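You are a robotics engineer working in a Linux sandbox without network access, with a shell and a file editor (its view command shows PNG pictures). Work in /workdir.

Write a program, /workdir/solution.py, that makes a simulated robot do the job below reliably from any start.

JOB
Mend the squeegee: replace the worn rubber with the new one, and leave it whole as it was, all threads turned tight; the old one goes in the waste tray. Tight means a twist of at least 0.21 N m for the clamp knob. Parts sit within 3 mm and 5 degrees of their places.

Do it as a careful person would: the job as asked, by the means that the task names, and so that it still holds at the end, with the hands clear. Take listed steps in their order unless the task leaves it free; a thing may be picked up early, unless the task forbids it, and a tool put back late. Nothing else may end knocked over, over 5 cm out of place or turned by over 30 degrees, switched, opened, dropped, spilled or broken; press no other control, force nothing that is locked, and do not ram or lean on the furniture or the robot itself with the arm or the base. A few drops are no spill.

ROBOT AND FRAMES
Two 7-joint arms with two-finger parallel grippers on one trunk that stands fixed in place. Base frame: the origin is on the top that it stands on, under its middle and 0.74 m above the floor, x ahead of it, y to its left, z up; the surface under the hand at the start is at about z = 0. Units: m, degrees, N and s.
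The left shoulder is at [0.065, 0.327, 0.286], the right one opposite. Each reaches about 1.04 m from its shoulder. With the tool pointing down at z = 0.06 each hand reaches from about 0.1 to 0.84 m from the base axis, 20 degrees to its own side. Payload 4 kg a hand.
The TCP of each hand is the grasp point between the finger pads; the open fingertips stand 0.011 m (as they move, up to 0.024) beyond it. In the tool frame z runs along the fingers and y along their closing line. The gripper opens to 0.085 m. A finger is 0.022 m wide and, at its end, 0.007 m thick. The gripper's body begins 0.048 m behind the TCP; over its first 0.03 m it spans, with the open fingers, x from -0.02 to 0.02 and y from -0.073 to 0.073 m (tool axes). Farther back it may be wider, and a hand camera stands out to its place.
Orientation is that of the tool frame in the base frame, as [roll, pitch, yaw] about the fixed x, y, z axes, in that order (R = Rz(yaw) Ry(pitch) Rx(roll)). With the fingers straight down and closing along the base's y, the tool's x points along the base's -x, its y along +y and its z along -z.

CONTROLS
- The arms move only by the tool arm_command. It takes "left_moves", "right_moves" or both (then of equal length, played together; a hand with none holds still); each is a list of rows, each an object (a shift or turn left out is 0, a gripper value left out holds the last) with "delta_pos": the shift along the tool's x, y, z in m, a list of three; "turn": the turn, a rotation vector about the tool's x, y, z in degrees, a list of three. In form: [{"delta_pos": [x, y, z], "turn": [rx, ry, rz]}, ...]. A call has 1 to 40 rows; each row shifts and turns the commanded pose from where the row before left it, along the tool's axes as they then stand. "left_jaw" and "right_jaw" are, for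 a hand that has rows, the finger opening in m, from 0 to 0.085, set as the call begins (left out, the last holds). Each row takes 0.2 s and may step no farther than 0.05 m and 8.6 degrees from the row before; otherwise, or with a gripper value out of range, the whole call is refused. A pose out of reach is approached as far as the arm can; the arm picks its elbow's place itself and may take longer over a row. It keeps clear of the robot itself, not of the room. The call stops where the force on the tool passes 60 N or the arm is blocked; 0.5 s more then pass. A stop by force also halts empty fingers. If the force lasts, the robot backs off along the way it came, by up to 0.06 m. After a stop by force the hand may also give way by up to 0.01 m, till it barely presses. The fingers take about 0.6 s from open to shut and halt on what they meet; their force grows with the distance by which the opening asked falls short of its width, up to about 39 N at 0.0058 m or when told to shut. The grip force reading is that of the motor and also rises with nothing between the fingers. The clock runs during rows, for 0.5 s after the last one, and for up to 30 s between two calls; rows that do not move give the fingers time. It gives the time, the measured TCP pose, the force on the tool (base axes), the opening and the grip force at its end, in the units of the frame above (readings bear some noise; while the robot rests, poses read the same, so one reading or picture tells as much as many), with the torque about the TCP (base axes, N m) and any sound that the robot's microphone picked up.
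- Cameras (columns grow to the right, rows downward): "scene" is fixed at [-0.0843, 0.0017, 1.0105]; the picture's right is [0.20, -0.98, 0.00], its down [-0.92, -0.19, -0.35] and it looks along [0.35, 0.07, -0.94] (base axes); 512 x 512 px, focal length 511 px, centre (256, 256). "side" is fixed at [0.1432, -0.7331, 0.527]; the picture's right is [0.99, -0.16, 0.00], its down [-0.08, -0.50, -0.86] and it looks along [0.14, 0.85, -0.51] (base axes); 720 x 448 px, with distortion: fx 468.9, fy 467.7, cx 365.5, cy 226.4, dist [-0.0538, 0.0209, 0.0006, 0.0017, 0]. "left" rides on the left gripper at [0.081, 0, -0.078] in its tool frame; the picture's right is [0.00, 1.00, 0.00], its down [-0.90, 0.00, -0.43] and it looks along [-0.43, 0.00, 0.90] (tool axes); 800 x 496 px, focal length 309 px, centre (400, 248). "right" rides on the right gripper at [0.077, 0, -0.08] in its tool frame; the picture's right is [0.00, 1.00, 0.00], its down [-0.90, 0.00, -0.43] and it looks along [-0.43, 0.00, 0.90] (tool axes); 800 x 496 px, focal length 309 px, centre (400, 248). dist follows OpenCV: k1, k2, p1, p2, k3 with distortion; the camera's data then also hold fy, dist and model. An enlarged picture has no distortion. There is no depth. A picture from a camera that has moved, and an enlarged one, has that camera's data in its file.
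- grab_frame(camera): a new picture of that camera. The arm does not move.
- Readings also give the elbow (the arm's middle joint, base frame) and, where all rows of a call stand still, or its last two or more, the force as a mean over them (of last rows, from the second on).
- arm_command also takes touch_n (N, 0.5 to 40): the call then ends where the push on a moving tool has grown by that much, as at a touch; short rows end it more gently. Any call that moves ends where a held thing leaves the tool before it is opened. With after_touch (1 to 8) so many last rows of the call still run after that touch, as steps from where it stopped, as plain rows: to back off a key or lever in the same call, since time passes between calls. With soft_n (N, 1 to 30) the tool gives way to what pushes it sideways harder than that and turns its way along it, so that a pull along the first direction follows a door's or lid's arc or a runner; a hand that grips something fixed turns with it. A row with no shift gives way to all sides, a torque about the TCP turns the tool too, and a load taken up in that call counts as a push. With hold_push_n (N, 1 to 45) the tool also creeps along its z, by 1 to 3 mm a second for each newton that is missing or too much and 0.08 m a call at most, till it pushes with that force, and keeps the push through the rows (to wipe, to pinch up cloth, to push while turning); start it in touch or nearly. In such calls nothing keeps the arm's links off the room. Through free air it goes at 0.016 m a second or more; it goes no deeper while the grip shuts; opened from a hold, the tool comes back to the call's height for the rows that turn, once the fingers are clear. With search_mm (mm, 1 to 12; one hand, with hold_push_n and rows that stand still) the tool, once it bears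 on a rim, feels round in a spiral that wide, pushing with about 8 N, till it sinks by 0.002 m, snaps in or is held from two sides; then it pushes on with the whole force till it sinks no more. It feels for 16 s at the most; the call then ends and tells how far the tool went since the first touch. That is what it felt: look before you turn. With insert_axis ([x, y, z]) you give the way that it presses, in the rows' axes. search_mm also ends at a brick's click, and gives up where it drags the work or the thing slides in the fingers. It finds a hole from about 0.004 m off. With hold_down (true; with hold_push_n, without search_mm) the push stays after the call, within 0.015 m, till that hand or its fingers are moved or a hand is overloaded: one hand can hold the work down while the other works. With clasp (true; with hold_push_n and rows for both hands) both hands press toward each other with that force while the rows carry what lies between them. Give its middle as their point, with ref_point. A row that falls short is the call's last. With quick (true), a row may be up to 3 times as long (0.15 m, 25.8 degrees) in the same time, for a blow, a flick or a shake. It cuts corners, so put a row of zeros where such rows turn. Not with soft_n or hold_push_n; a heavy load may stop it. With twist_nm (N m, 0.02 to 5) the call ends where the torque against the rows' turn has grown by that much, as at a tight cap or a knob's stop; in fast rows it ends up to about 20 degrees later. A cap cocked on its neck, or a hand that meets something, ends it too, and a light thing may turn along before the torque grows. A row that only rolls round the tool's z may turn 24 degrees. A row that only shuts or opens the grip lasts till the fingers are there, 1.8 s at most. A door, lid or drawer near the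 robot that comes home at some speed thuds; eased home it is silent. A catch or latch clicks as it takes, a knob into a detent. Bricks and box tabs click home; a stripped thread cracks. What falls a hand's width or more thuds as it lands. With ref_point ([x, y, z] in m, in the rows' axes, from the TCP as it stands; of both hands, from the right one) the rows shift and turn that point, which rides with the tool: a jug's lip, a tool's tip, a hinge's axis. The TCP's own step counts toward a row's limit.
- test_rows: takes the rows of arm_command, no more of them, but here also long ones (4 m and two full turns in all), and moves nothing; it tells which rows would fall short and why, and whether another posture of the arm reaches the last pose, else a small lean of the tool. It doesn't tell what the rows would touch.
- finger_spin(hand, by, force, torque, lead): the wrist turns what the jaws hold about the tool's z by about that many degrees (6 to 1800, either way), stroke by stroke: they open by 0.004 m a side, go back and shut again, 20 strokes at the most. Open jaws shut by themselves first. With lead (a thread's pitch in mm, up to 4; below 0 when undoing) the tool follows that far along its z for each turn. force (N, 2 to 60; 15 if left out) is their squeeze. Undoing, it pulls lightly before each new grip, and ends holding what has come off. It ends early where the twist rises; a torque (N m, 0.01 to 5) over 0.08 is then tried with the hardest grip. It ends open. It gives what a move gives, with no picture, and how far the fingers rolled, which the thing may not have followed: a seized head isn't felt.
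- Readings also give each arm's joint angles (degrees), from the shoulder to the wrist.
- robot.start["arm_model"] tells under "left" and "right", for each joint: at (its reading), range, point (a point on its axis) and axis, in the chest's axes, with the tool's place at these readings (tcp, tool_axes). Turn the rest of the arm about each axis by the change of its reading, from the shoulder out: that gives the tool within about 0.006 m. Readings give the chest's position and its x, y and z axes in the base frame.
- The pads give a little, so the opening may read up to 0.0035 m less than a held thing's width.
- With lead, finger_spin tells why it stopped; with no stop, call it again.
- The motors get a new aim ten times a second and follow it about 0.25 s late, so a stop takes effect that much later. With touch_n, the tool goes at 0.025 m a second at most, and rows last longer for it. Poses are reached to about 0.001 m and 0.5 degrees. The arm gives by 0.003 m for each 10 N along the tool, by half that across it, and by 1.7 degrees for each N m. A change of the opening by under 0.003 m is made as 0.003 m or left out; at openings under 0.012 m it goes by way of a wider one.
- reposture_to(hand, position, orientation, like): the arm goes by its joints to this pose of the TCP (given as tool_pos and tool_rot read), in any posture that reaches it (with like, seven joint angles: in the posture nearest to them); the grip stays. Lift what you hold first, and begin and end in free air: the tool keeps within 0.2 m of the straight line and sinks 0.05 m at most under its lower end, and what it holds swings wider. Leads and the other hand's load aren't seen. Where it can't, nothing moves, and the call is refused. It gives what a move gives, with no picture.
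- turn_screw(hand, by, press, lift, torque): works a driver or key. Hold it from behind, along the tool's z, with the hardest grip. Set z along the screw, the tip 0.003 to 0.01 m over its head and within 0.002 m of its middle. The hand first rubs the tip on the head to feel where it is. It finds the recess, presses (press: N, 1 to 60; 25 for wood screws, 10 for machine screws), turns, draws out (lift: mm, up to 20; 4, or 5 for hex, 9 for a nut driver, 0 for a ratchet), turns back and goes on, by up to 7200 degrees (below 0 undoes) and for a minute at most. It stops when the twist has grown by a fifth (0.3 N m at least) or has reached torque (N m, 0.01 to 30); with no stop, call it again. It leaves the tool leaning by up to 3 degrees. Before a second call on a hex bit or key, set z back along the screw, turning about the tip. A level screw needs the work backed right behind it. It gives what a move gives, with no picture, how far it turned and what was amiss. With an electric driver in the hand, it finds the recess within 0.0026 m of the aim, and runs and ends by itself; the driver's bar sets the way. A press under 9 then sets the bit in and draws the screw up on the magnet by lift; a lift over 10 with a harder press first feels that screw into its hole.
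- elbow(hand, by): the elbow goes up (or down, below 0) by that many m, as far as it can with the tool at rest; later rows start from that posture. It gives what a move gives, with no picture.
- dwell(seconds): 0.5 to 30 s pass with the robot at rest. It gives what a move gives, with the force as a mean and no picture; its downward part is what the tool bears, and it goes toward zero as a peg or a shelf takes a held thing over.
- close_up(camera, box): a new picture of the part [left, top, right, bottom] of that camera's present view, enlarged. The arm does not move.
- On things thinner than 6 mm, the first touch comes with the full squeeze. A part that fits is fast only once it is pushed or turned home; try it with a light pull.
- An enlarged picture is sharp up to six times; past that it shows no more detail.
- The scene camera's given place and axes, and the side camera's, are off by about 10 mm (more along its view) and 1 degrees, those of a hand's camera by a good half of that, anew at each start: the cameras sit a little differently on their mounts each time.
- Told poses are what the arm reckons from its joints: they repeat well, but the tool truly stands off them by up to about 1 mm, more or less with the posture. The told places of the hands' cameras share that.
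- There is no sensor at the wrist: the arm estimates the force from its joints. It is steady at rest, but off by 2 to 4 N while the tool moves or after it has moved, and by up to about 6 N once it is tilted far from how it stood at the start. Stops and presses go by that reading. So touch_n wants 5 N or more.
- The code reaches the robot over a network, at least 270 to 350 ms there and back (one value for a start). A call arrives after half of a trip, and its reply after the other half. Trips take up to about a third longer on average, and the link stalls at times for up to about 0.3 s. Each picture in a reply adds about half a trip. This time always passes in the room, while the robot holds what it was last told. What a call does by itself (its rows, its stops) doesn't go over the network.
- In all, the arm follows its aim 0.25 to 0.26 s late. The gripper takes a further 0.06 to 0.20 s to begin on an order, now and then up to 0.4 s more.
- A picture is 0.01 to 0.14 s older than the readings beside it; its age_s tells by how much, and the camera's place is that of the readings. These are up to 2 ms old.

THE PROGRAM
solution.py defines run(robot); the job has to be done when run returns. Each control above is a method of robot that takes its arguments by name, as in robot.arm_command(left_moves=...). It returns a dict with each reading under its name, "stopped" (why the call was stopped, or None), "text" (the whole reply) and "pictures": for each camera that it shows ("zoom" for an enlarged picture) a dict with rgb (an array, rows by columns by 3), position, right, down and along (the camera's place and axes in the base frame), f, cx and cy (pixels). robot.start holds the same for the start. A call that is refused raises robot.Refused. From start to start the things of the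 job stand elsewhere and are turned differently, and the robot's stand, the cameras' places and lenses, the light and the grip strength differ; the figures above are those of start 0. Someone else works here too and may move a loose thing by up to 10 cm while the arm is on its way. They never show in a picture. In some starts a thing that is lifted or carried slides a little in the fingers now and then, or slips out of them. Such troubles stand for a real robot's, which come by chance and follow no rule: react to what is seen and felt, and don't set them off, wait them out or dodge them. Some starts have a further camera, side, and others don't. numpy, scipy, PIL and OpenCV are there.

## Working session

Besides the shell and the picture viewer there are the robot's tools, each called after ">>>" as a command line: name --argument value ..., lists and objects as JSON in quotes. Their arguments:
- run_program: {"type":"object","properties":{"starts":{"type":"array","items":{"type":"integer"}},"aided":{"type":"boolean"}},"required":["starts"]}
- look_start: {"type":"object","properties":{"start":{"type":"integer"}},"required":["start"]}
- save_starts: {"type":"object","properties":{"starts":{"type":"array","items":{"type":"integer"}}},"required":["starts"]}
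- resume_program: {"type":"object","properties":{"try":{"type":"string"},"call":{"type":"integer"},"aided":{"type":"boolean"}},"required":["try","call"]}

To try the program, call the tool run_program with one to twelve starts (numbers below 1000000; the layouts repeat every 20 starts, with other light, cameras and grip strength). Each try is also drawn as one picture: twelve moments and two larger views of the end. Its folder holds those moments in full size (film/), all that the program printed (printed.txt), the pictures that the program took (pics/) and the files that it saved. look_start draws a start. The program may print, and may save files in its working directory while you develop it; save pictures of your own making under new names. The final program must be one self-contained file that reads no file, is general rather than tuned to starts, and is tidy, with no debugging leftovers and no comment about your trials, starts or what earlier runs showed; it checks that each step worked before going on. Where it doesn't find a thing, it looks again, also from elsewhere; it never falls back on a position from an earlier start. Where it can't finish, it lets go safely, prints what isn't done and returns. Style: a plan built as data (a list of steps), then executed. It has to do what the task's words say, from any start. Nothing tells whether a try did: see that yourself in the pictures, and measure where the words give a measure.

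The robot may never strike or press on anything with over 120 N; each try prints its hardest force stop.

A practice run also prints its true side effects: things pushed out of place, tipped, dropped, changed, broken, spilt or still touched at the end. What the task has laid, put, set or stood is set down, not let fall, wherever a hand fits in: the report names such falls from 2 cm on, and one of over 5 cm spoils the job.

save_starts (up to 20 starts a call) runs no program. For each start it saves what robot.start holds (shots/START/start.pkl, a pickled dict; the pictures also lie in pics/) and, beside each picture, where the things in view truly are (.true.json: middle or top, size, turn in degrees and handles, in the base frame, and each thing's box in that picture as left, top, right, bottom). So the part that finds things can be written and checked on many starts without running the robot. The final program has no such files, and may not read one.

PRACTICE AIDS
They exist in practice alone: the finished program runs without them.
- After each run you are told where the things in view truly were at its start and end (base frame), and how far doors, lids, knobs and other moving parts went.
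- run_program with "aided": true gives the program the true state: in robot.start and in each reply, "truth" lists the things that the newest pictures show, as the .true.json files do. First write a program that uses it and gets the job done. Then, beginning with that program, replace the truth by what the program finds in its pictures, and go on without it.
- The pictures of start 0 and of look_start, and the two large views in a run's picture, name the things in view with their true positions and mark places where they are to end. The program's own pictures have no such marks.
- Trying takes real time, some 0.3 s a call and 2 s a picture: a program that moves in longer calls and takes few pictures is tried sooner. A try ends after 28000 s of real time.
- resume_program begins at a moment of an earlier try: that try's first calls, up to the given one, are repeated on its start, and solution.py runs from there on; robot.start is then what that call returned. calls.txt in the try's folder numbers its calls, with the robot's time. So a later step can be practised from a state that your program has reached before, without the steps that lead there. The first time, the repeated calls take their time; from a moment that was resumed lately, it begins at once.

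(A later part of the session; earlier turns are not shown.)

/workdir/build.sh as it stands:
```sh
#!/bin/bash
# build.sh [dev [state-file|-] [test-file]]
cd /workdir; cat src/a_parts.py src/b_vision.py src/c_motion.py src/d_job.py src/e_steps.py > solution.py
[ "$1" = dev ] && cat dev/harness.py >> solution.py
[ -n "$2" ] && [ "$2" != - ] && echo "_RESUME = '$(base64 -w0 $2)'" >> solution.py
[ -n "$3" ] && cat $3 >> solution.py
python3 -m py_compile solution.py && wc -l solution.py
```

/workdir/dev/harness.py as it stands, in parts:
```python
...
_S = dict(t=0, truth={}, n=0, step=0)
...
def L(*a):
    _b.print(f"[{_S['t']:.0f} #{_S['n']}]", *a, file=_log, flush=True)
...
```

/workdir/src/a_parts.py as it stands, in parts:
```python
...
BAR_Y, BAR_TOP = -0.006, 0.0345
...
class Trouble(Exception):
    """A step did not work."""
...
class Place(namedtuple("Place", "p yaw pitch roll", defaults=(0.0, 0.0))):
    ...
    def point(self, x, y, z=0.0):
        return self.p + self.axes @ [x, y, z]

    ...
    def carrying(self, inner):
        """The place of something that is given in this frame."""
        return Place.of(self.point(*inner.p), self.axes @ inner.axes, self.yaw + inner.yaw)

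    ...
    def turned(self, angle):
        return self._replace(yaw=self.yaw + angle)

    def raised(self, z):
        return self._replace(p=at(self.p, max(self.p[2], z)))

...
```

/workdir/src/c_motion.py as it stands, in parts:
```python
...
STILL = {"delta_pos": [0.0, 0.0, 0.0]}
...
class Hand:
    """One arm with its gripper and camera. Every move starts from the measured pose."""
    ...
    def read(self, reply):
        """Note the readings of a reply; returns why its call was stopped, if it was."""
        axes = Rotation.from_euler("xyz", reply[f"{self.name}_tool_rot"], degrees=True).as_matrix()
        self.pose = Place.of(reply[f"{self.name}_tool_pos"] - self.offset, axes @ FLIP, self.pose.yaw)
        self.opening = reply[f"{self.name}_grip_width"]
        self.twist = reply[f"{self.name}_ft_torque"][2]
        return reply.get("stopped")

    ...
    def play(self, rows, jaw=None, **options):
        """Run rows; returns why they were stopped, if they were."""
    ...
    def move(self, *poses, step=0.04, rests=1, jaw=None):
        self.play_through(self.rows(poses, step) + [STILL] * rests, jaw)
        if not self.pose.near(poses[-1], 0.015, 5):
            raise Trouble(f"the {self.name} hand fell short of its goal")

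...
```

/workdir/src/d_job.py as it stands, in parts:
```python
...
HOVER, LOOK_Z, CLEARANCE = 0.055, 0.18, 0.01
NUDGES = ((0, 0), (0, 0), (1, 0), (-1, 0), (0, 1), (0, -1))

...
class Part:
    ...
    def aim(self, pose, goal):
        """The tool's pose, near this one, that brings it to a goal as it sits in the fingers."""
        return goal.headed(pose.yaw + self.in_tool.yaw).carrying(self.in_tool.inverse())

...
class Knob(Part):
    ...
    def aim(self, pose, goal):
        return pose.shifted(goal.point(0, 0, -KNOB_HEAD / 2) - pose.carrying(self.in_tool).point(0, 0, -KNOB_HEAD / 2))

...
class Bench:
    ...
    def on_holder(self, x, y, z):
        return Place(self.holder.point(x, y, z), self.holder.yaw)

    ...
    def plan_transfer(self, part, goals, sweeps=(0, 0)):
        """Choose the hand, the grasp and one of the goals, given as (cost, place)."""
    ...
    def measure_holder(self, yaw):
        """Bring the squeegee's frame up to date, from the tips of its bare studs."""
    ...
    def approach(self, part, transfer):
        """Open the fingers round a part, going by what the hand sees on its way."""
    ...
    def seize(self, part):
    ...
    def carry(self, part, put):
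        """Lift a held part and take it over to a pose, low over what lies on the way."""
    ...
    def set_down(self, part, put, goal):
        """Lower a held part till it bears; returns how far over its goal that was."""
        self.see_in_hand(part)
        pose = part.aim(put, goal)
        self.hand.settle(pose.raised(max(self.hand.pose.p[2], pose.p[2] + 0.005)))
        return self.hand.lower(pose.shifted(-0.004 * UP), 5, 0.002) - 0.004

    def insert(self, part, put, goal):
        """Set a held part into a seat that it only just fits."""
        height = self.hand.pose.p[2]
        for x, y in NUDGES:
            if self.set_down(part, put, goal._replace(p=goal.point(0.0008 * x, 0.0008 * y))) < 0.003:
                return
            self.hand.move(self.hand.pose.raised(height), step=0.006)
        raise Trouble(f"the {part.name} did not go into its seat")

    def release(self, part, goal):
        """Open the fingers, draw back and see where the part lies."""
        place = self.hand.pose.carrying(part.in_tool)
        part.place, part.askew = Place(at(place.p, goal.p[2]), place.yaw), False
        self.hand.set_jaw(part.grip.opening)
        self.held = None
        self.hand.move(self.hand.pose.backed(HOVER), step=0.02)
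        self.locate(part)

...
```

```bash
cd /workdir && cut -c1-260 runs/017_start14/log.txt | grep -vE "settle|lower|touch$"
```

```text
[518 #234]   retired left [-19, 1, 57, 96, -1, 83, 61]
[518 #235]   choose right cost 6.5 ([256.0, 224.0, 36.0], -79, 0, 0) ([188.0, -31.0, 42.0], -90, 0, 0)
[534 #243]   sight new rubber at [262.9 214.3  24. ] ypr -79.7 0.0 0.0 ERR [ 0.9 -0.7 -0. ] 0.3 tilt 0
[538 #246]   sight new rubber at [263.  214.7  24. ] ypr -79.7 0.0 0.0 ERR [ 1.  -0.3 -0. ] 0.3 tilt 0
[544 #251]   in hand w=0.0476 [  9.8   0.3 -12.8] [ 0.1 -0.2  0.1] new rubber at [263.1 213.9  24.4] ypr -79.7 -0.0 -0.1 ERR [ 1.1 -1.1  0.4] 0.3 tilt 0
[554 #255]   in hand w=0.0476 [  9.8   0.1 -13.1] [ 0.  -0.3  0.1] new rubber at [189.  -39.   57.2] ypr -89.9 -0.3 0.2 ERR [ 0.1 -1.   0.2] 0.1 tilt 0
[561 #258] TRY rub 0 0 left 0.3 [ 0.2 -1.2 -0.9] [ 1.6  0.  -0.2] [([0.19, -0.04, 0.025], -90.0, 0), ([0.22, -0.041, 0.032], -90.0, 0)]
[566 #259]   AFTER [-0.6  0.1 -0.2] [-1.1 -0.7  1.7] [3.7 1.3 0.9] [([0.189, -0.04, 0.025], -90.0, 0), ([0.22, -0.04, 0.032], -90.0, 0)]
[570 #262]   in hand w=0.0476 [  9.7   0.2 -12.7] [ 0.  -1.   0.1] new rubber at [190.3 -40.8  55.8] ypr -89.8 -0.5 0.0 ERR [ 0.3 -0.9  0.8] 0.2 tilt 1
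[579 #266] TRY rub 2 0 left 5.2 [ 0.3 -1.5  1. ] [-0.5  0.4 -0.6] [([0.19, -0.042, 0.03], -90.0, 1), ([0.22, -0.04, 0.032], -90.0, 0)]
[584 #267]   AFTER [-0.6 -2.4  2.7] [-2.3 -2.4  5.7] [ 0.3 -2.1  0. ] [([0.189, -0.042, 0.028], -90.0, 2), ([0.22, -0.04, 0.032], -90.0, 0)]
[587 #270]   in hand w=0.0476 [  9.4   0.1 -12.3] [ 0.  -2.6  0.1] new rubber at [189.8 -43.   56.5] ypr -90.0 -1.8 0.0 ERR [-0.2 -1.1  0.5] 0.0 tilt 2
[596 #274] TRY rub -2 0 left 3.8 [ 0.3 -0.6 -1.9] [ 0.6  0.1 -0.1] [([0.19, -0.039, 0.029], -90.0, 1), ([0.22, -0.04, 0.032], -90.0, 0)]
[601 #275]   AFTER [-0.7  0.9  0. ] [-2.5 -4.1  3.3] [ 5.5 -1.1  0.7] [([0.189, -0.039, 0.025], -90.0, 0), ([0.22, -0.04, 0.032], -90.0, 0)]
[605 #278]   in hand w=0.0476 [  9.7   0.3 -12. ] [ 0.1 -2.6  0.1] new rubber at [190.3 -39.   56.7] ypr -90.0 -0.2 0.0 ERR [ 0.3 -1.1  0.7] 0.0 tilt 0
[613 #281] TRY rub 0 -2 left 0.3 [-0.6 -0.7 -0.6] [ 1.2 -0.9 -0.5] [([0.188, -0.04, 0.025], -90.0, 0), ([0.22, -0.04, 0.032], -90.0, 0)]
[618 #282]   AFTER [-1.1 -0.5 -0.2] [-1.  -2.4  5. ] [ 5.3 -0.1  0.2] [([0.189, -0.04, 0.025], -90.0, 0), ([0.22, -0.039, 0.032], -90.0, 0)]
[621 #285]   in hand w=0.0476 [  9.5   0.2 -11.8] [ 0.1 -3.5  0.1] new rubber at [189.2 -40.6  55.8] ypr -90.3 -0.7 -0.1 ERR [ 0.2 -0.6 -0.2] -0.3 tilt 1
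[628 #288] TRY rub 0 2.5 left 9.0 [-0.7 -0.5 -0.8] [ 0.4 -1.4  0.8] [([0.192, -0.04, 0.034], -90.0, 0), ([0.22, -0.039, 0.032], -90.0, 0)]
[633 #289]   AFTER [2.1 0.9 0.6] [-2.2  0.7  1.9] [-3.5 -1.4  1.6] [([0.192, -0.039, 0.025], -90.0, 0), ([0.221, -0.039, 0.032], -90.0, 0)]
[636 #292]   in hand w=0.0476 [  9.5   0.2 -11.7] [ 0.1 -3.3  0.1] new rubber at [192.7 -40.1  58.2] ypr -90.2 0.1 0.0 ERR [ 0.7 -1.1  0.2] -0.2 tilt 0
[644 #295] TRY rub 2 2 left 3.9 [ 0.2  0.  -1.7] [-0.4 -0.1 -1.9] [([0.192, -0.041, 0.029], -90.0, 0), ([0.221, -0.039, 0.032], -90.0, 0)]
[649 #296]   AFTER [ 2.1 -0.5 -0.2] [-1.4 -1.   7.2] [1.8 1.6 1.3] [([0.192, -0.04, 0.025], -90.0, 0), ([0.221, -0.039, 0.032], -90.0, 0)]
[652 #299]   in hand w=0.0476 [  9.5   0.2 -11.4] [ 0.1 -3.9  0.1] new rubber at [192.9 -42.1  55.6] ypr -90.0 -0.8 -0.1 ERR [ 0.9 -1.2  0.6] 0.0 tilt 1
[659 #302] TRY rub -2 -2 left 4.9 [ 0.3 -3.2 -0.5] [ 5.  -0.2 -0.7] [([0.188, -0.038, 0.029], -90.0, 1), ([0.221, -0.039, 0.032], -90.0, 0)]
[665 #303]   AFTER [-2.   0.5 -0.1] [ 1.  -7.2  2.3] [4.5 1.4 1.3] [([0.188, -0.039, 0.025], -90.0, 0), ([0.221, -0.039, 0.032], -90.0, 0)]
[668 #306]   in hand w=0.0476 [  9.4   0.1 -11.5] [ 0.1 -4.   0.1] new rubber at [188.3 -38.1  56.6] ypr -90.0 -0.1 0.2 ERR [ 0.3 -1.1 -0.4] 0.0 tilt 0
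[674 #308] TRY search 0 0 left 0.3 [ 0.3 -1.3  2. ] [3.3 0.9 0.8] [([0.19, -0.039, 0.025], -90.0, 0), ([0.221, -0.039, 0.032], -90.0, 0)]
[692 #309]   > arm_command the right tool went since the first touch: [0.0007, -0.0008, -0.0007]
[692 #309]   AFTER [ 0.9 -0.1 -0.8] [1.4 3.  5.6] [-3.  -1.5  1.5] [([0.191, -0.041, 0.025], -90.0, 0), ([0.221, -0.04, 0.032], -90.0, 0)]
[695 #312]   in hand w=0.0476 [  9.6   0.2 -10.9] [ 0.1 -2.4  0.1] new rubber at [191.2 -44.4  56.2] ypr -90.0 -0.2 0.5 ERR [ 0.3 -0.4  0.2] 0.0 tilt 0
[704 #316] TRY search 2 0 left 5.2 [ 0.5  1.4 -1.1] [0.6 1.2 1. ] [([0.19, -0.042, 0.03], -90.0, 1), ([0.221, -0.04, 0.032], -90.0, 0)]
[712 #317]   > arm_command the right tool went since the first touch: [-0.0002, 0.0013, -0.0035] | stopped in row 3 (right hand): it sank and bears again, or is held from two sides; the commanded pose is now the measured one
[712 #317]   AFTER [-0.1 -0.3  0.1] [ 0.  -0.1 -1.5] [-0.3 -1.  -0.1] [([0.19, -0.04, 0.025], -91.0, 0), ([0.22, -0.041, 0.032], -90.0, 0)]
[716 #320]   in hand w=0.048 [  9.4   0.2 -11.5] [ 0.7 -3.3  0.1] new rubber at [190.  -41.1  58.4] ypr -91.3 0.1 1.0 ERR [ 0.1 -1.1 -0.6] -0.3 tilt 0
[725 #324] TRY search -2 0 left 2.3 [ 0.1 -0.4 -0.4] [1.  0.1 0.1] [([0.19, -0.039, 0.028], -90.0, 1), ([0.22, -0.041, 0.032], -90.0, 0)]
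[742 #325]   > arm_command the right tool went since the first touch: [-0.0009, -0.0001, -0.0025]
[742 #325]   AFTER [-0.8  0.8 -1.1] [1.2 3.  6.4] [ 0.4 -0.9 -9.3] [([0.19, -0.04, 0.025], -89.0, 1), ([0.22, -0.04, 0.032], -90.0, 0)]
[746 #328]   in hand w=0.0476 [  9.8   0.1 -10.3] [-0.2 -1.9  0.1] new rubber at [188.6 -43.4  56.5] ypr -87.2 -0.2 1.1 ERR [ 0.7 -0.4  0.5] -0.2 tilt 1
[754 #331] TRY search 0 -2 left 0.7 [-0.2 -1.2 -0.2] [ 0.5 -1.4  0.1] [([0.188, -0.04, 0.025], -90.0, 0), ([0.22, -0.04, 0.032], -90.0, 0)]
[771 #332]   > arm_command the right tool went since the first touch: [0.0023, 0.0001, -0.0001]
[771 #332]   AFTER [0.1 0.2 0.7] [-1.5 -2.9  7.9] [ 2.  -3.  -0.5] [([0.19, -0.04, 0.025], -91.0, 0), ([0.22, -0.04, 0.032], -90.0, 0)]
[775 #335]   in hand w=0.0476 [  9.8   0.  -10.6] [-0.1 -0.8  0.1] new rubber at [189.8 -40.6  56.3] ypr -90.6 -0.3 -0.0 ERR [-0.2 -0.6  0.4] 0.4 tilt 0
[783 #339] TRY search 0 2.5 left 9.1 [ 0.8 -0.9  0.2] [0.9 2.2 0.1] [([0.193, -0.04, 0.034], -90.0, 0), ([0.22, -0.04, 0.032], -90.0, 0)]
[787 #340]   > arm_command the right tool went since the first touch: [-0.0009, 0.0, -0.0086] | stopped in row 3 (right hand): it sank and bears again, or is held from two sides; the commanded pose is now the measured one
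[787 #340]   AFTER [1.8 0.  0.6] [ 1.4  0.2 -0.6] [0.  1.6 0.5] [([0.192, -0.04, 0.025], -90.0, 1), ([0.221, -0.04, 0.032], -90.0, 0)]
[791 #343]   in hand w=0.0476 [  9.9   0.1 -10.5] [-0.1 -0.7  0.1] new rubber at [192.4 -40.1  59.2] ypr -90.0 0.0 0.7 ERR [ 0.5 -1.1  0.2] 0.0 tilt 1
[800 #347] TRY search 2 2 left 1.7 [ 0.2 -0.6 -3.3] [ 4.5  0.1 -0.1] [([0.192, -0.041, 0.026], -90.0, 0), ([0.221, -0.04, 0.032], -90.0, 0)]
[817 #348]   > arm_command the right tool went since the first touch: [-0.0022, 0.0016, -0.0003]
[817 #348]   AFTER [-0.1  0.3  0.5] [-3.4 -6.9  6.9] [ 1.8 -2.4 -0.2] [([0.19, -0.04, 0.025], -91.0, 0), ([0.22, -0.039, 0.032], -90.0, 0)]
[821 #351]   in hand w=0.0476 [  9.9   0.2 -10.5] [ 0.1 -0.1  0.1] new rubber at [191.4 -37.4  56.4] ypr -91.1 -0.2 0.7 ERR [ 0.5 -0.5  0.4] -0.1 tilt 0
[830 #355] TRY search -2 -2 left 5.3 [-0.5 -1.2 -1.8] [ 1.1 -1.5 -0.2] [([0.188, -0.038, 0.03], -90.0, 1), ([0.22, -0.039, 0.032], -90.0, 0)]
[838 #356]   > arm_command the right tool went since the first touch: [0.0029, -0.0021, -0.0037] | stopped in row 3 (right hand): it sank and bears again, or is held from two sides; the commanded pose is now the measured one
[838 #356]   AFTER [ 0.9 -0.4  0.2] [ 0.6 -0.1 -1.6] [-0.2  0.1 -0.6] [([0.191, -0.041, 0.025], -91.0, 1), ([0.221, -0.039, 0.032], -90.0, 0)]
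```

```bash
cd /workdir && python3 - <<'EOF'
p='src/d_job.py'; s=open(p).read()
old=s[s.index('    def insert(self'):s.index('    def release(self')]
new='''    def insert(self, part, put, goal):
        """Set a held part into a seat that it only just fits, feeling round for it if it bears early."""
        hand, height = self.hand, self.hand.pose.p[2]
        for x, y in NUDGES:
            if self.set_down(part, put, goal._replace(p=goal.point(x, y))) > 0.002:
                hand.play([STILL] * 3, hold_push_n=8, search_mm=3)
            if hand.pose.carrying(part.in_tool).p[2] < goal.p[2] + 0.0025:
                return
            hand.move(hand.pose.raised(height), step=0.006)
        raise Trouble(f"the {part.name} did not go into its seat")

'''
s=s.replace(old,new)
s=s.replace("NUDGES = ((0, 0), (0, 0), (1, 0), (-1, 0), (0, 1), (0, -1))","NUDGES = 0.0015 * np.array([(0, 0), (0, 0), (1, 0), (-1, 0), (0, 1), (0, -1)])")
open(p,'w').write(s)
EOF
cat > /tmp/test_ins.py <<'EOF'

Hand.offset = np.zeros(3)
def _TEST(job):
    part = job.bar
    goal = job.on_holder(0, BAR_Y, BAR_TOP)
    transfer = job.plan_transfer(part, [(0, goal)])
    job.measure_holder(transfer.put.yaw)
    goal = job.on_holder(0, BAR_Y, BAR_TOP)
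    job.approach(part, transfer); job.seize(part); job.carry(part, part.aim(transfer.put, goal))
    hand = job.hand
    F = lambda: (np.array(_S['rep'][hand.name + '_force']), np.array(_S['rep'][hand.name + '_ft_torque']) * 10, [(t['centre'], t['yaw'], t.get('tilt')) for n in ('clamp bar', 'squeegee holder') for t in _S['truth'][n]])
    height = hand.pose.p[2]
    for dx, dy, a in ((0, 0, 0), (1.5, 0, 0), (0, 1.5, 0), (-1.5, -1.5, 0), (0, 0, 0.8), (1, 1, -1), (2.5, 0, 0), (0, -2.5, 0)):
        g = goal._replace(p=goal.point(dx * 1e-3, dy * 1e-3)).turned(a)
        left = job.set_down(part, transfer.put, g)
        p0 = part.aim(transfer.put, goal)
        L('TRY', dx, dy, a, 'left', round(left * 1e3, 1), *F())
        if left > 0.002:
            hand.play([STILL] * 3, hold_push_n=8, search_mm=3)
            L('  AFTER', (hand.pose.p - p0.p) * 1e3, *F())
        hand.move(hand.pose.raised(height), step=0.006)
EOF
./build.sh dev runs/014_start14/state0343.z /tmp/test_ins.py
```

```text
1568 solution.py
```

>>> resume_program --try "runs/014_start14" --call 343 --aided true

```text
start 14: the program ran to its end; ended at 856 s after 81 calls; force stops 0; side effects: clamp bar is still touched; picture: runs/018_start14/film.png
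truly, at the start (base frame, m): new rubber middle [0.262, 0.215, 0.019], turned -80.0 degrees; clamp bar middle [0.214, -0.04, 0.04], turned -90.0 degrees; clamp knob middle [0.228, 0.026, 0.045], turned -90.0 degrees; clamp knob middle [0.228, -0.106, 0.045], turned -90.0 degrees; worn rubber middle [0.19, -0.04, 0.025], turned -90.0 degrees; waste top [0.244, -0.355, 0.004], turned -89.0 degrees; carton middle [0.57, -0.5, 0.04], turned -85.0 degrees; squeegee leaflet middle [0.454, -0.063, 0.133], turned -91.0 degrees; squeegee holder middle [0.22, -0.04, 0.032], turned -90.0 degrees; ribbed rest middle [0.262, 0.215, 0.007], turned -80.0 degrees; waste tray middle [0.244, -0.355, 0.015], turned -89.0 degrees
truly, at the end (base frame, m): new rubber middle [0.19, -0.039, 0.025], turned -90.0 degrees; clamp bar middle [0.213, -0.038, 0.071], turned -90.0 degrees; clamp knob middle [0.097, 0.132, 0.011], turned 48.0 degrees; clamp knob middle [0.156, 0.181, 0.011], turned 44.0 degrees; worn rubber middle [0.243, -0.354, 0.009], turned -89.0 degrees; waste top [0.244, -0.356, 0.004], turned -89.0 degrees; squeegee holder middle [0.22, -0.039, 0.032], turned -90.0 degrees; squeegee leaflet middle [0.454, -0.063, 0.133], turned -91.0 degrees; ribbed rest middle [0.262, 0.215, 0.007], turned -80.0 degrees; waste tray middle [0.244, -0.356, 0.015], turned -89.0 degrees
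real 164 robot 855.4
```

```bash
cd /workdir && cut -c1-260 runs/018_start14/log.txt | grep -vE "settle|lower|touch$"; echo; awk '/## 9\./,0' runs/014_start3/log.txt | grep -vE "settle|touch$|rolls" | cut -c1-200 | head -90
```

```text
[710 #348]   retired right [-42, 1, 33, 96, -1, 83, 60]
[710 #349]   choose left cost 0.3 ([108.0, -137.0, 31.0], 90, 0, 0) ([213.0, -47.0, 60.0], 90, 0, 0)
[722 #357]   stud [227.3  25.2  49. ] [ 0.5 -1.7  0. ]
[725 #360]   stud [ 226.3 -107.    49. ] [ 0.  -1.8  0. ]
[725 #360]   holder [218.8 -40.9   0. ] -90.41 [([0.22, -0.041, 0.032], -90.0)]
[730 #364]   sight clamp bar at [ 108.8 -129.8    5. ] ypr -90.4 0.0 0.0 ERR [-1.2 -0.8 -0.5] -0.4 tilt 0
[737 #369]   in hand w=0.014 [  8.3   1.1 -26.9] [-180.3   -0.     0.1] clamp bar at [ 107.8 -129.7    4.6] ypr -90.5 0.1 0.3 ERR [-1.2 -0.7 -0.9] -0.5 tilt 0
[743 #373]   in hand w=0.014 [  8.4   1.1 -26.8] [-180.3    0.2    0.1] clamp bar at [213.  -40.6  63.6] ypr -90.4 0.2 0.2 ERR [-1.  -0.6 -0.9] -0.4 tilt 0
[748 #374] TRY 0 0 0 left -0.3 [ 0.4  0.  -0.7] [-0.4  1.4  0.4] [([0.214, -0.04, 0.04], -90.0, 0), ([0.22, -0.041, 0.032], -90.0, 0)]
[752 #377]   in hand w=0.014 [  8.2   0.9 -26.9] [-180.3    0.1    0.1] clamp bar at [213.1 -41.1  63.2] ypr -90.4 -0.2 -0.2 ERR [-0.8 -1.1 -0.3] -0.4 tilt 0
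[758 #379] TRY 1.5 0 0 left -0.2 [-1.8  0.1 -1.9] [-0.3 -1.6 -0.4] [([0.214, -0.041, 0.04], -90.0, 0), ([0.22, -0.041, 0.032], -90.0, 0)]
[762 #382]   in hand w=0.014 [  8.4   1.  -26.8] [-180.3    0.3    0.1] clamp bar at [212.7 -41.6  63.7] ypr -90.4 -0.1 -0.2 ERR [-0.3 -0.6 -0.8] -0.4 tilt 0
[769 #386] TRY 0 1.5 0 left 19.1 [-0.8  0.6  1.4] [-3.  -1.2  0.2] [([0.216, -0.04, 0.06], -90.0, 0), ([0.22, -0.041, 0.032], -90.0, 0)]
[774 #387]   > arm_command the left tool went since the first touch: [-0.0026, 0.0014, -0.0197] | stopped in row 3 (left hand): it sank and bears again, or is held from two sides; the commanded pose is now the measured one
[774 #387]   AFTER [-0.5  1.5 -0.6] [-0.7 -0.2 -1.5] [-1.8 -0.4 -1.6] [([0.213, -0.039, 0.04], -90.0, 0), ([0.22, -0.04, 0.032], -90.0, 0)]
[778 #390]   in hand w=0.014 [  8.2   1.  -26.8] [-180.3    0.3    0.1] clamp bar at [212.1 -39.5  63.5] ypr -90.4 0.1 0.0 ERR [-0.9 -0.6 -1. ] -0.4 tilt 0
[786 #393] TRY -1.5 -1.5 0 left -0.9 [-1.1  0.1 -1.1] [-2.5 -2.3 -0.5] [([0.212, -0.039, 0.04], -90.0, 0), ([0.22, -0.04, 0.032], -90.0, 0)]
[790 #396]   in hand w=0.014 [  8.2   1.  -26.8] [-180.3    0.4    0.1] clamp bar at [211.1 -39.   64. ] ypr -90.4 0.2 0.0 ERR [-0.9 -1.  -0.5] -0.4 tilt 0
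[798 #400] TRY 0 0 0.8 left 18.6 [-1.7  0.3 -0.4] [-1.  -3.2 -0.1] [([0.214, -0.04, 0.059], -89.0, 0), ([0.22, -0.039, 0.032], -90.0, 0)]
[805 #401]   > arm_command the left tool went since the first touch: [0.0001, 0.0008, -0.019] | stopped in row 3 (left hand): it sank and bears again, or is held from two sides; the commanded pose is now the measured one
[805 #401]   AFTER [ 0.5  0.9 -1.2] [ 0.2 -1.5  0.7] [ 0.2  0.2 -0.6] [([0.214, -0.039, 0.04], -90.0, 0), ([0.22, -0.039, 0.032], -90.0, 0)]
[809 #404]   in hand w=0.014 [  8.    0.8 -26.7] [-180.3   -1.5    0.1] clamp bar at [213.8 -39.1  64.3] ypr -90.0 0.2 -0.4 ERR [-0.2 -0.2 -0.2] 0.0 tilt 0
[816 #408] TRY 1 1 -1 left 19.2 [-1.  -0.4 -2.3] [-1.  -1.9 -1.1] [([0.215, -0.042, 0.06], -91.0, 1), ([0.22, -0.039, 0.032], -90.0, 0)]
[822 #409]   > arm_command the left tool went since the first touch: [-0.0003, 0.0032, -0.0198] | stopped in row 3 (left hand): it sank and bears again, or is held from two sides; the commanded pose is now the measured one
[822 #409]   AFTER [ 0.6  1.6 -1.1] [-0.8  0.3  1. ] [-0.9 -0.5 -1.1] [([0.214, -0.039, 0.04], -90.0, 0), ([0.221, -0.039, 0.032], -90.0, 0)]
[826 #412]   in hand w=0.014 [  8.    1.  -26.4] [-180.2   -1.2    0.1] clamp bar at [213.1 -39.5  64.2] ypr -90.1 0.2 -0.3 ERR [-0.9 -0.5 -0.3] -0.1 tilt 0
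[832 #415] TRY 2.5 0 0 left 19.5 [-1.2 -0.4 -2.6] [-0.4 -2.9 -0.2] [([0.214, -0.043, 0.06], -90.0, 0), ([0.221, -0.039, 0.032], -90.0, 0)]
[837 #416]   > arm_command the left tool went since the first touch: [0.0009, 0.004, -0.0208] | stopped in row 3 (left hand): it sank and bears again, or is held from two sides; the commanded pose is now the measured one
[837 #416]   AFTER [ 1.   1.6 -1.9] [-1.2 -1.7  1.4] [-1.2 -2.1 -0.1] [([0.215, -0.039, 0.04], -90.0, 0), ([0.221, -0.039, 0.032], -90.0, 0)]
[841 #419]   in hand w=0.014 [  7.3   1.  -25.3] [-180.2   -1.1    0.1] clamp bar at [213.9 -40.1  65.3] ypr -89.8 0.1 -0.0 ERR [-1.1 -1.1 -1.2] 0.2 tilt 0
[847 #422] TRY 0 -2.5 0 left 19.1 [ 0.5 -1.2 -2.1] [ 0.6  0.6 -1. ] [([0.211, -0.041, 0.06], -90.0, 0), ([0.221, -0.039, 0.032], -90.0, 0)]
[853 #423]   > arm_command the left tool went since the first touch: [0.0018, 0.0019, -0.0196] | stopped in row 3 (left hand): it sank and bears again, or is held from two sides; the commanded pose is now the measured one
[853 #423]   AFTER [-0.4  1.6 -0.7] [-0.3 -1.1 -0.6] [-1.4 -0.3 -0.7] [([0.213, -0.038, 0.04], -90.0, 0), ([0.22, -0.039, 0.032], -90.0, 0)]

[687 #341] ## 9. put the clamp bar back
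[687 #341]   state 9 seat
[687 #342]   choose left cost 0.3 ([240.0, 103.0, 31.0], 90, 0, 0) ([363.0, 102.0, 60.0], 90, 0, 0)
[691 #346]   stud None
[694 #349]   stud [379.8 175.1  49. ] [ 2.4 -1.1  0. ]
[696 #352]   stud [379.9  43.   49. ] [ 2.4 -1.2  0. ]
[696 #352]   holder [371.9 109.1   0. ] -89.95 [([0.371, 0.11, 0.032], -90.0)]
[700 #355]   sight clamp bar at [242.5 110.4   5. ] ypr -90.5 0.0 0.0 ERR [ 1.5 -0.6 -0.5] -0.5 tilt 0
[704 #357]   lower [ 0.5 -0.1 -0.2] [ 0.3  0.1 -0.2] [57, 31, 8, 136, -17, 14, 56]
[706 #359]   in hand w=0.0141 [ 10.7  -0.3 -25.8] [-180.3   -0.     0. ] clamp bar at [244.1 110.6   5.1] ypr -90.5 -0.2 0.2 ERR [ 2.1 -0.4 -0.4] -0.5 tilt 0
[711 #362]   in hand w=0.0141 [ 10.6  -0.4 -25.9] [-180.3    0.1    0. ] clamp bar at [367.9 106.4  64.2] ypr -90.1 0.2 0.1 ERR [ 1.9 -0.6 -0.3] -0.1 tilt 0
[718 #366]   lower [-0.1 -0.7 23.9] [ 0.1  0.1 -0.3] [47, 30, 13, 117, -12, 34, 64]
[720 #368]   in hand w=0.0141 [ 10.6  -0.4 -25.9] [-180.3    0.1   -0.1] clamp bar at [366.8 106.8  63.6] ypr -89.8 -0.2 -0.3 ERR [ 1.8 -0.2  0.1] 0.2 tilt 0
[728 #372]   lower [ 0.7 -0.4 23.8] [-0.3  0.2 -0.1] [46, 30, 12, 117, -11, 34, 64]
[729 #374]   in hand w=0.0141 [ 10.6  -0.5 -25.9] [-180.4    0.2   -0.1] clamp bar at [367.2 107.2  63.4] ypr -90.2 -0.2 0.1 ERR [ 2.2 -0.8 -0.1] -0.2 tilt 0
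[737 #378]   lower [ 0.9 -0.7 23.4] [-0.1  0.2  0.1] [46, 30, 12, 117, -11, 34, 64]
[738 #380]   in hand w=0.0141 [ 10.6  -0.5 -25.8] [-180.3    0.3   -0.2] clamp bar at [367.  105.8  63.8] ypr -90.0 -0.1 -0.1 ERR [ 2.  -0.2 -0.7] 0.0 tilt 0
[746 #384]   lower [-0.3 -1.  23.4] [-0.2  0.1 -0.1] [45, 30, 12, 118, -11, 33, 63]
[747 #386]   in hand w=0.0141 [ 10.6  -0.5 -25.8] [-180.3    0.3   -0.2] clamp bar at [366.4 107.4  64. ] ypr -90.1 -0.2 0.1 ERR [ 1.4 -0.6 -0.5] -0.1 tilt 1
[755 #390]   lower [ 0.  -0.5 23.2] [-0.2  0.2  0. ] [45, 30, 11, 117, -10, 34, 63]
[757 #392]   in hand w=0.0141 [ 10.6  -0.5 -25.7] [-180.4    0.5   -0.3] clamp bar at [367.3 106.8  64.5] ypr -90.1 -0.1 -0.0 ERR [ 2.3 -0.2 -0. ] -0.1 tilt 1
[765 #396]   lower [ 0.8  0.8 23.1] [ 0.3  0.1 -0. ] [44, 30, 11, 118, -10, 33, 63]
[766 #397] ##    the clamp bar did not go into its seat
[766 #398]   choose left cost 2.0 ([364.0, 99.0, 90.0], 91, 1, 0) ([241.0, 49.0, 31.0], 90, 0, 0)
[771 #401]   in hand w=0.0141 [ 10.7  -0.5 -25.6] [-180.3    0.4   -0.3] clamp bar at [244.   57.4  22.1] ypr -90.1 -0.2 -0.1 ERR [ 2.  -0.5 -0.4] -0.1 tilt 0
[778 #404]   lower [-0.3 -0.6  3.9] [0.3 0.2 0.3] [62, 33, 7, 128, -12, 19, 45]
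[781 #407]   sight clamp bar at [242.3  55.8   5. ] ypr -89.7 0.0 0.0 ERR [ 1.3 -0.2 -0.5] -0.7 tilt 0
[784 #409]   state 9 seat
[784 #410]   choose left cost 0.0 ([242.0, 48.0, 31.0], 90, 0, 0) ([366.0, 101.0, 60.0], 90, 0, 0)
[787 #413]   stud None
[790 #416]   stud [380.1 175.1  49. ] [0.3 0.  0. ]
[792 #419]   stud [379.9  43.2  49. ] [-0.   0.1  0. ]
[792 #419]   holder [372.  109.2   0. ] -90.08 [([0.371, 0.11, 0.032], -90.0)]
[796 #422]   sight clamp bar at [242.3  55.5   5. ] ypr -89.6 0.0 0.0 ERR [ 1.3 -0.5 -0.5] -0.6 tilt 0
[800 #424]   lower [ 0.  -0.3 -0.1] [ 0.   0.  -0.1] [62, 33, 7, 127, -11, 20, 44]
[802 #426]   in hand w=0.0141 [ 10.9  -0.4 -26. ] [-180.2   -0.    -0. ] clamp bar at [243.7  56.1   5. ] ypr -89.8 -0.1 0.1 ERR [ 1.7  0.1 -0.5] 0.2 tilt 0
[807 #429]   in hand w=0.0141 [ 10.9  -0.4 -26.1] [-180.3    0.    -0.1] clamp bar at [367.4 106.7  62.9] ypr -90.4 -0.1 -0.1 ERR [ 1.5 -0.3 -0.6] -0.4 tilt 0
[814 #433]   lower [ 0.9  0.  24.1] [-0.  -0.  -0.1] [43, 30, 9, 117, -8, 34, 60]
[816 #435]   in hand w=0.0141 [ 10.9  -0.5 -26.2] [-180.4   -0.1   -0.1] clamp bar at [367.5 107.4  61.9] ypr -90.1 0.3 0.0 ERR [ 1.5 -0.6 -0.6] -0.1 tilt 0
[824 #439]   lower [ 0.4 -0.  23.5] [-0.1  0.1  0.3] [43, 30, 8, 116, -8, 34, 60]
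[825 #441]   in hand w=0.0141 [ 10.9  -0.5 -26.1] [-180.4   -0.    -0.1] clamp bar at [367.3 106.7  62.7] ypr -90.1 -0.1 -0.3 ERR [ 1.3 -0.3  0.2] -0.1 tilt 0
[833 #445]   lower [ 0.2 -0.5 23.5] [-0.1  0.1 -0. ] [43, 30, 8, 117, -7, 34, 60]
[834 #447]   in hand w=0.0141 [ 10.9  -0.5 -26. ] [-180.4    0.    -0.1] clamp bar at [367.1 106.5  62.7] ypr -90.1 -0.1 0.0 ERR [ 2.1 -0.5  0.2] -0.1 tilt 0
[842 #451]   lower [-0.3  0.5 23.3] [-0.1  0.1  0. ] [42, 30, 8, 117, -7, 34, 60]
[844 #453]   in hand w=0.0141 [ 10.9  -0.5 -26. ] [-180.4    0.    -0.1] clamp bar at [366.7 107.7  62.5] ypr -89.6 -0.1 -0.0 ERR [ 1.7 -0.2 -0. ] -0.6 tilt 0
[851 #457]   lower [ 0.1 -0.4 23.6] [ 0. -0.  0.] [42, 30, 7, 117, -6, 34, 59]
[852 #459]   in hand w=0.0141 [ 10.9  -0.5 -26. ] [-180.4    0.    -0.1] clamp bar at [367.6 107.2  62.8] ypr -90.0 0.1 -0.0 ERR [ 1.6 -0.8  0.3] -0.0 tilt 0
[860 #463]   lower [ 0.4 -0.1 23.6] [ 0.   0.1 -0.1] [42, 30, 7, 117, -6, 34, 59]
[862 #464] ##    the clamp bar did not go into its seat
[862 #465]   choose left cost 2.0 ([365.0, 98.0, 89.0], 90, 0, 0) ([242.0, 98.0, 31.0], 90, 0, 0)
[866 #468]   in hand w=0.0141 [ 11.   -0.5 -25.7] [-180.3    0.1   -0.1] clamp bar at [243.2 108.5  23.1] ypr -90.0 -0.0 0.1 ERR [ 2.2 -0.5  0.6] 0.0 tilt 0
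[874 #471]   lower [-0.  -0.3  4.2] [ 0.1 -0.  -0. ] [54, 31, 4, 135, -8, 14, 46]
[877 #474]   sight clamp bar at [242.9 106.2   5. ] ypr -90.0 0.0 0.0 ERR [ 1.9 -0.8 -0.5] -0.0 tilt 0
[880 #476]   state 9 seat
[880 #477]   choose left cost 0.1 ([243.0, 98.0, 31.0], 90, 0, 0) ([366.0, 101.0, 60.0], 90, 0, 0)
[883 #480]   stud None
[886 #483]   stud [379.9 175.3  49. ] [-0.3  0.2  0. ]
[888 #486]   stud [379.5  43.   49. ] [-0.4 -0.1  0. ]
[888 #486]   holder [371.7 109.2   0. ] -90.16 [([0.371, 0.11, 0.032], -90.0)]
[892 #489]   sight clamp bar at [243.  106.3   5. ] ypr -90.0 0.0 0.0 ERR [ 2.  -0.7 -0.5] -0.0 tilt 0
[896 #491]   lower [-0.  -0.4  0. ] [-0.1 -0.1  0.1] [54, 31, 3, 134, -6, 14, 45]
[897 #493]   in hand w=0.0141 [ 10.8  -0.4 -26.3] [-180.2   -0.2   -0.1] clamp bar at [244.4 106.5   5.2] ypr -90.3 -0.2 -0.1 ERR [ 1.4 -0.5 -0.3] -0.3 tilt 0
[902 #496]   in hand w=0.0141 [ 10.7  -0.4 -26.4] [-180.3   -0.    -0.1] clamp bar at [366.6 107.7  64.5] ypr -89.9 -0.1 0.2 ERR [ 1.6 -0.3  0. ] 0.1 tilt 0
[910 #500]   lower [ 0.5  0.3 23.7] [ 0.1 -0.4 -0.2] [41, 30, 5, 117, -4, 34, 56]
[912 #502]   in hand w=0.0141 [ 10.7  -0.4 -26.5] [-180.4   -0.2   -0.2] clamp bar at [366.6 107.6  64.1] ypr -90.0 -0.3 0.2 ERR [ 1.6 -0.4 -0.4] 0.0 tilt 0
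[919 #506]   lower [ 0.5 -0.9 23.7] [-0.4  0.1  0.3] [40, 30, 4, 116, -4, 34, 57]
[921 #508]   in hand w=0.0141 [ 10.7  -0.5 -26.5] [-180.3   -0.2   -0.2] clamp bar at [366.6 106.3  64.1] ypr -90.5 -0.1 -0.3 ERR [ 1.7 -0.7 -0.4] -0.5 tilt 0
[929 #512]   lower [-0.4 -0.1 23.3] [0.1 0.1 0.1] [40, 30, 4, 117, -4, 34, 56]
[930 #514]   in hand w=0.0141 [ 10.7  -0.5 -26.5] [-180.3   -0.3   -0.2] clamp bar at [366.  106.3  64.5] ypr -90.0 -0.2 -0.1 ERR [ 2.  -0.6  0. ] -0.0 tilt 0
[938 #518]   lower [ 0.   0.4 22.9] [0.  0.2 0.1] [40, 30, 4, 117, -3, 34, 56]
[940 #520]   in hand w=0.0141 [ 10.7  -0.5 -26.5] [-180.3   -0.3   -0.2] clamp bar at [366.5 107.6  64.1] ypr -90.1 -0.2 -0.1 ERR [ 1.5 -0.3 -0.4] -0.1 tilt 0
[947 #524]   lower [ 1.  -0.1 23.3] [0.  0.1 0.1] [40, 30, 4, 116, -3, 34, 56]
[949 #526]   in hand w=0.0141 [ 10.7  -0.5 -26.4] [-180.4   -0.3   -0.3] clamp bar at [367.9 107.2  64.6] ypr -90.1 0.2 -0.1 ERR [ 1.9 -0.8  0.1] -0.1 tilt 1
[957 #530]   lower [ 0.3 -0.6 23.5] [0.1 0.3 0.1] [40, 30, 3, 117, -3, 34, 55]
[958 #531] ##    the clamp bar did not go into its seat
[958 #532]   choose left cost 2.0 ([364.0, 98.0, 91.0], 90, 0, 0) ([241.0, 99.0, 31.0], 90, 0, 0)
[963 #535]   in hand w=0.0141 [ 10.8  -0.5 -26. ] [-180.3    0.    -0.4] clamp bar at [243.3 108.   22.2] ypr -90.0 0.6 0.2 ERR [ 2.3 -0.1  0.7] -0.0 tilt 1
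[970 #538]   lower [ 0.3 -0.3  4.8] [ 0.1 -0.   0.3] [53, 31, 2, 135, -3, 14, 41]
[973 #541]   sight clamp bar at [242.6 107.    5. ] ypr -90.0 0.0 0.0 ERR [ 1.6 -0.  -0.5] -0.0 tilt 0
[976 #543]   state 9 seat
[976 #544]   choose left cost 0.1 ([243.0, 99.0, 31.0], 90, 0, 0) ([366.0, 101.0, 60.0], 90, 0, 0)
[979 #547]   stud None
[982 #550]   stud [379.9 175.1  49. ] [-0.  -0.1  0. ]
[985 #553]   stud [379.6  43.1  49. ] [ 0.1 -0.1  0. ]
[985 #553]   holder [371.7 109.1   0. ] -90.10 [([0.371, 0.11, 0.032], -90.0)]
[988 #556]   sight clamp bar at [242.8 106.9   5. ] ypr -90.1 0.0 0.0 ERR [ 1.8 -0.1 -0.5] -0.1 tilt 0
[992 #558]   lower [ 0.2 -0.2 -0.2] [-0.   0.1  0.1] [52, 31, 1, 135, -3, 14, 42]
[994 #560]   in hand w=0.0141 [ 10.8  -0.3 -26.8] [-180.1   -0.    -0. ] clamp bar at [244.2 107.2   5.1] ypr -90.3 -0.2 -0.1 ERR [ 2.2  0.2 -0.4] -0.3 tilt 0
[999 #563]   in hand w=0.0141 [ 10.7  -0.4 -27. ] [-180.3    0.    -0.1] clamp bar at [367.  107.7  64.3] ypr -89.8 0.3 0.2 ERR [ 2.  -0.3 -0.2] 0.2 tilt 1
[1007 #567]   lower [ 0.2 -0.9 23.6] [ 0.  -0.   0.2] [38, 30, 2, 116, -2, 34, 54]
```

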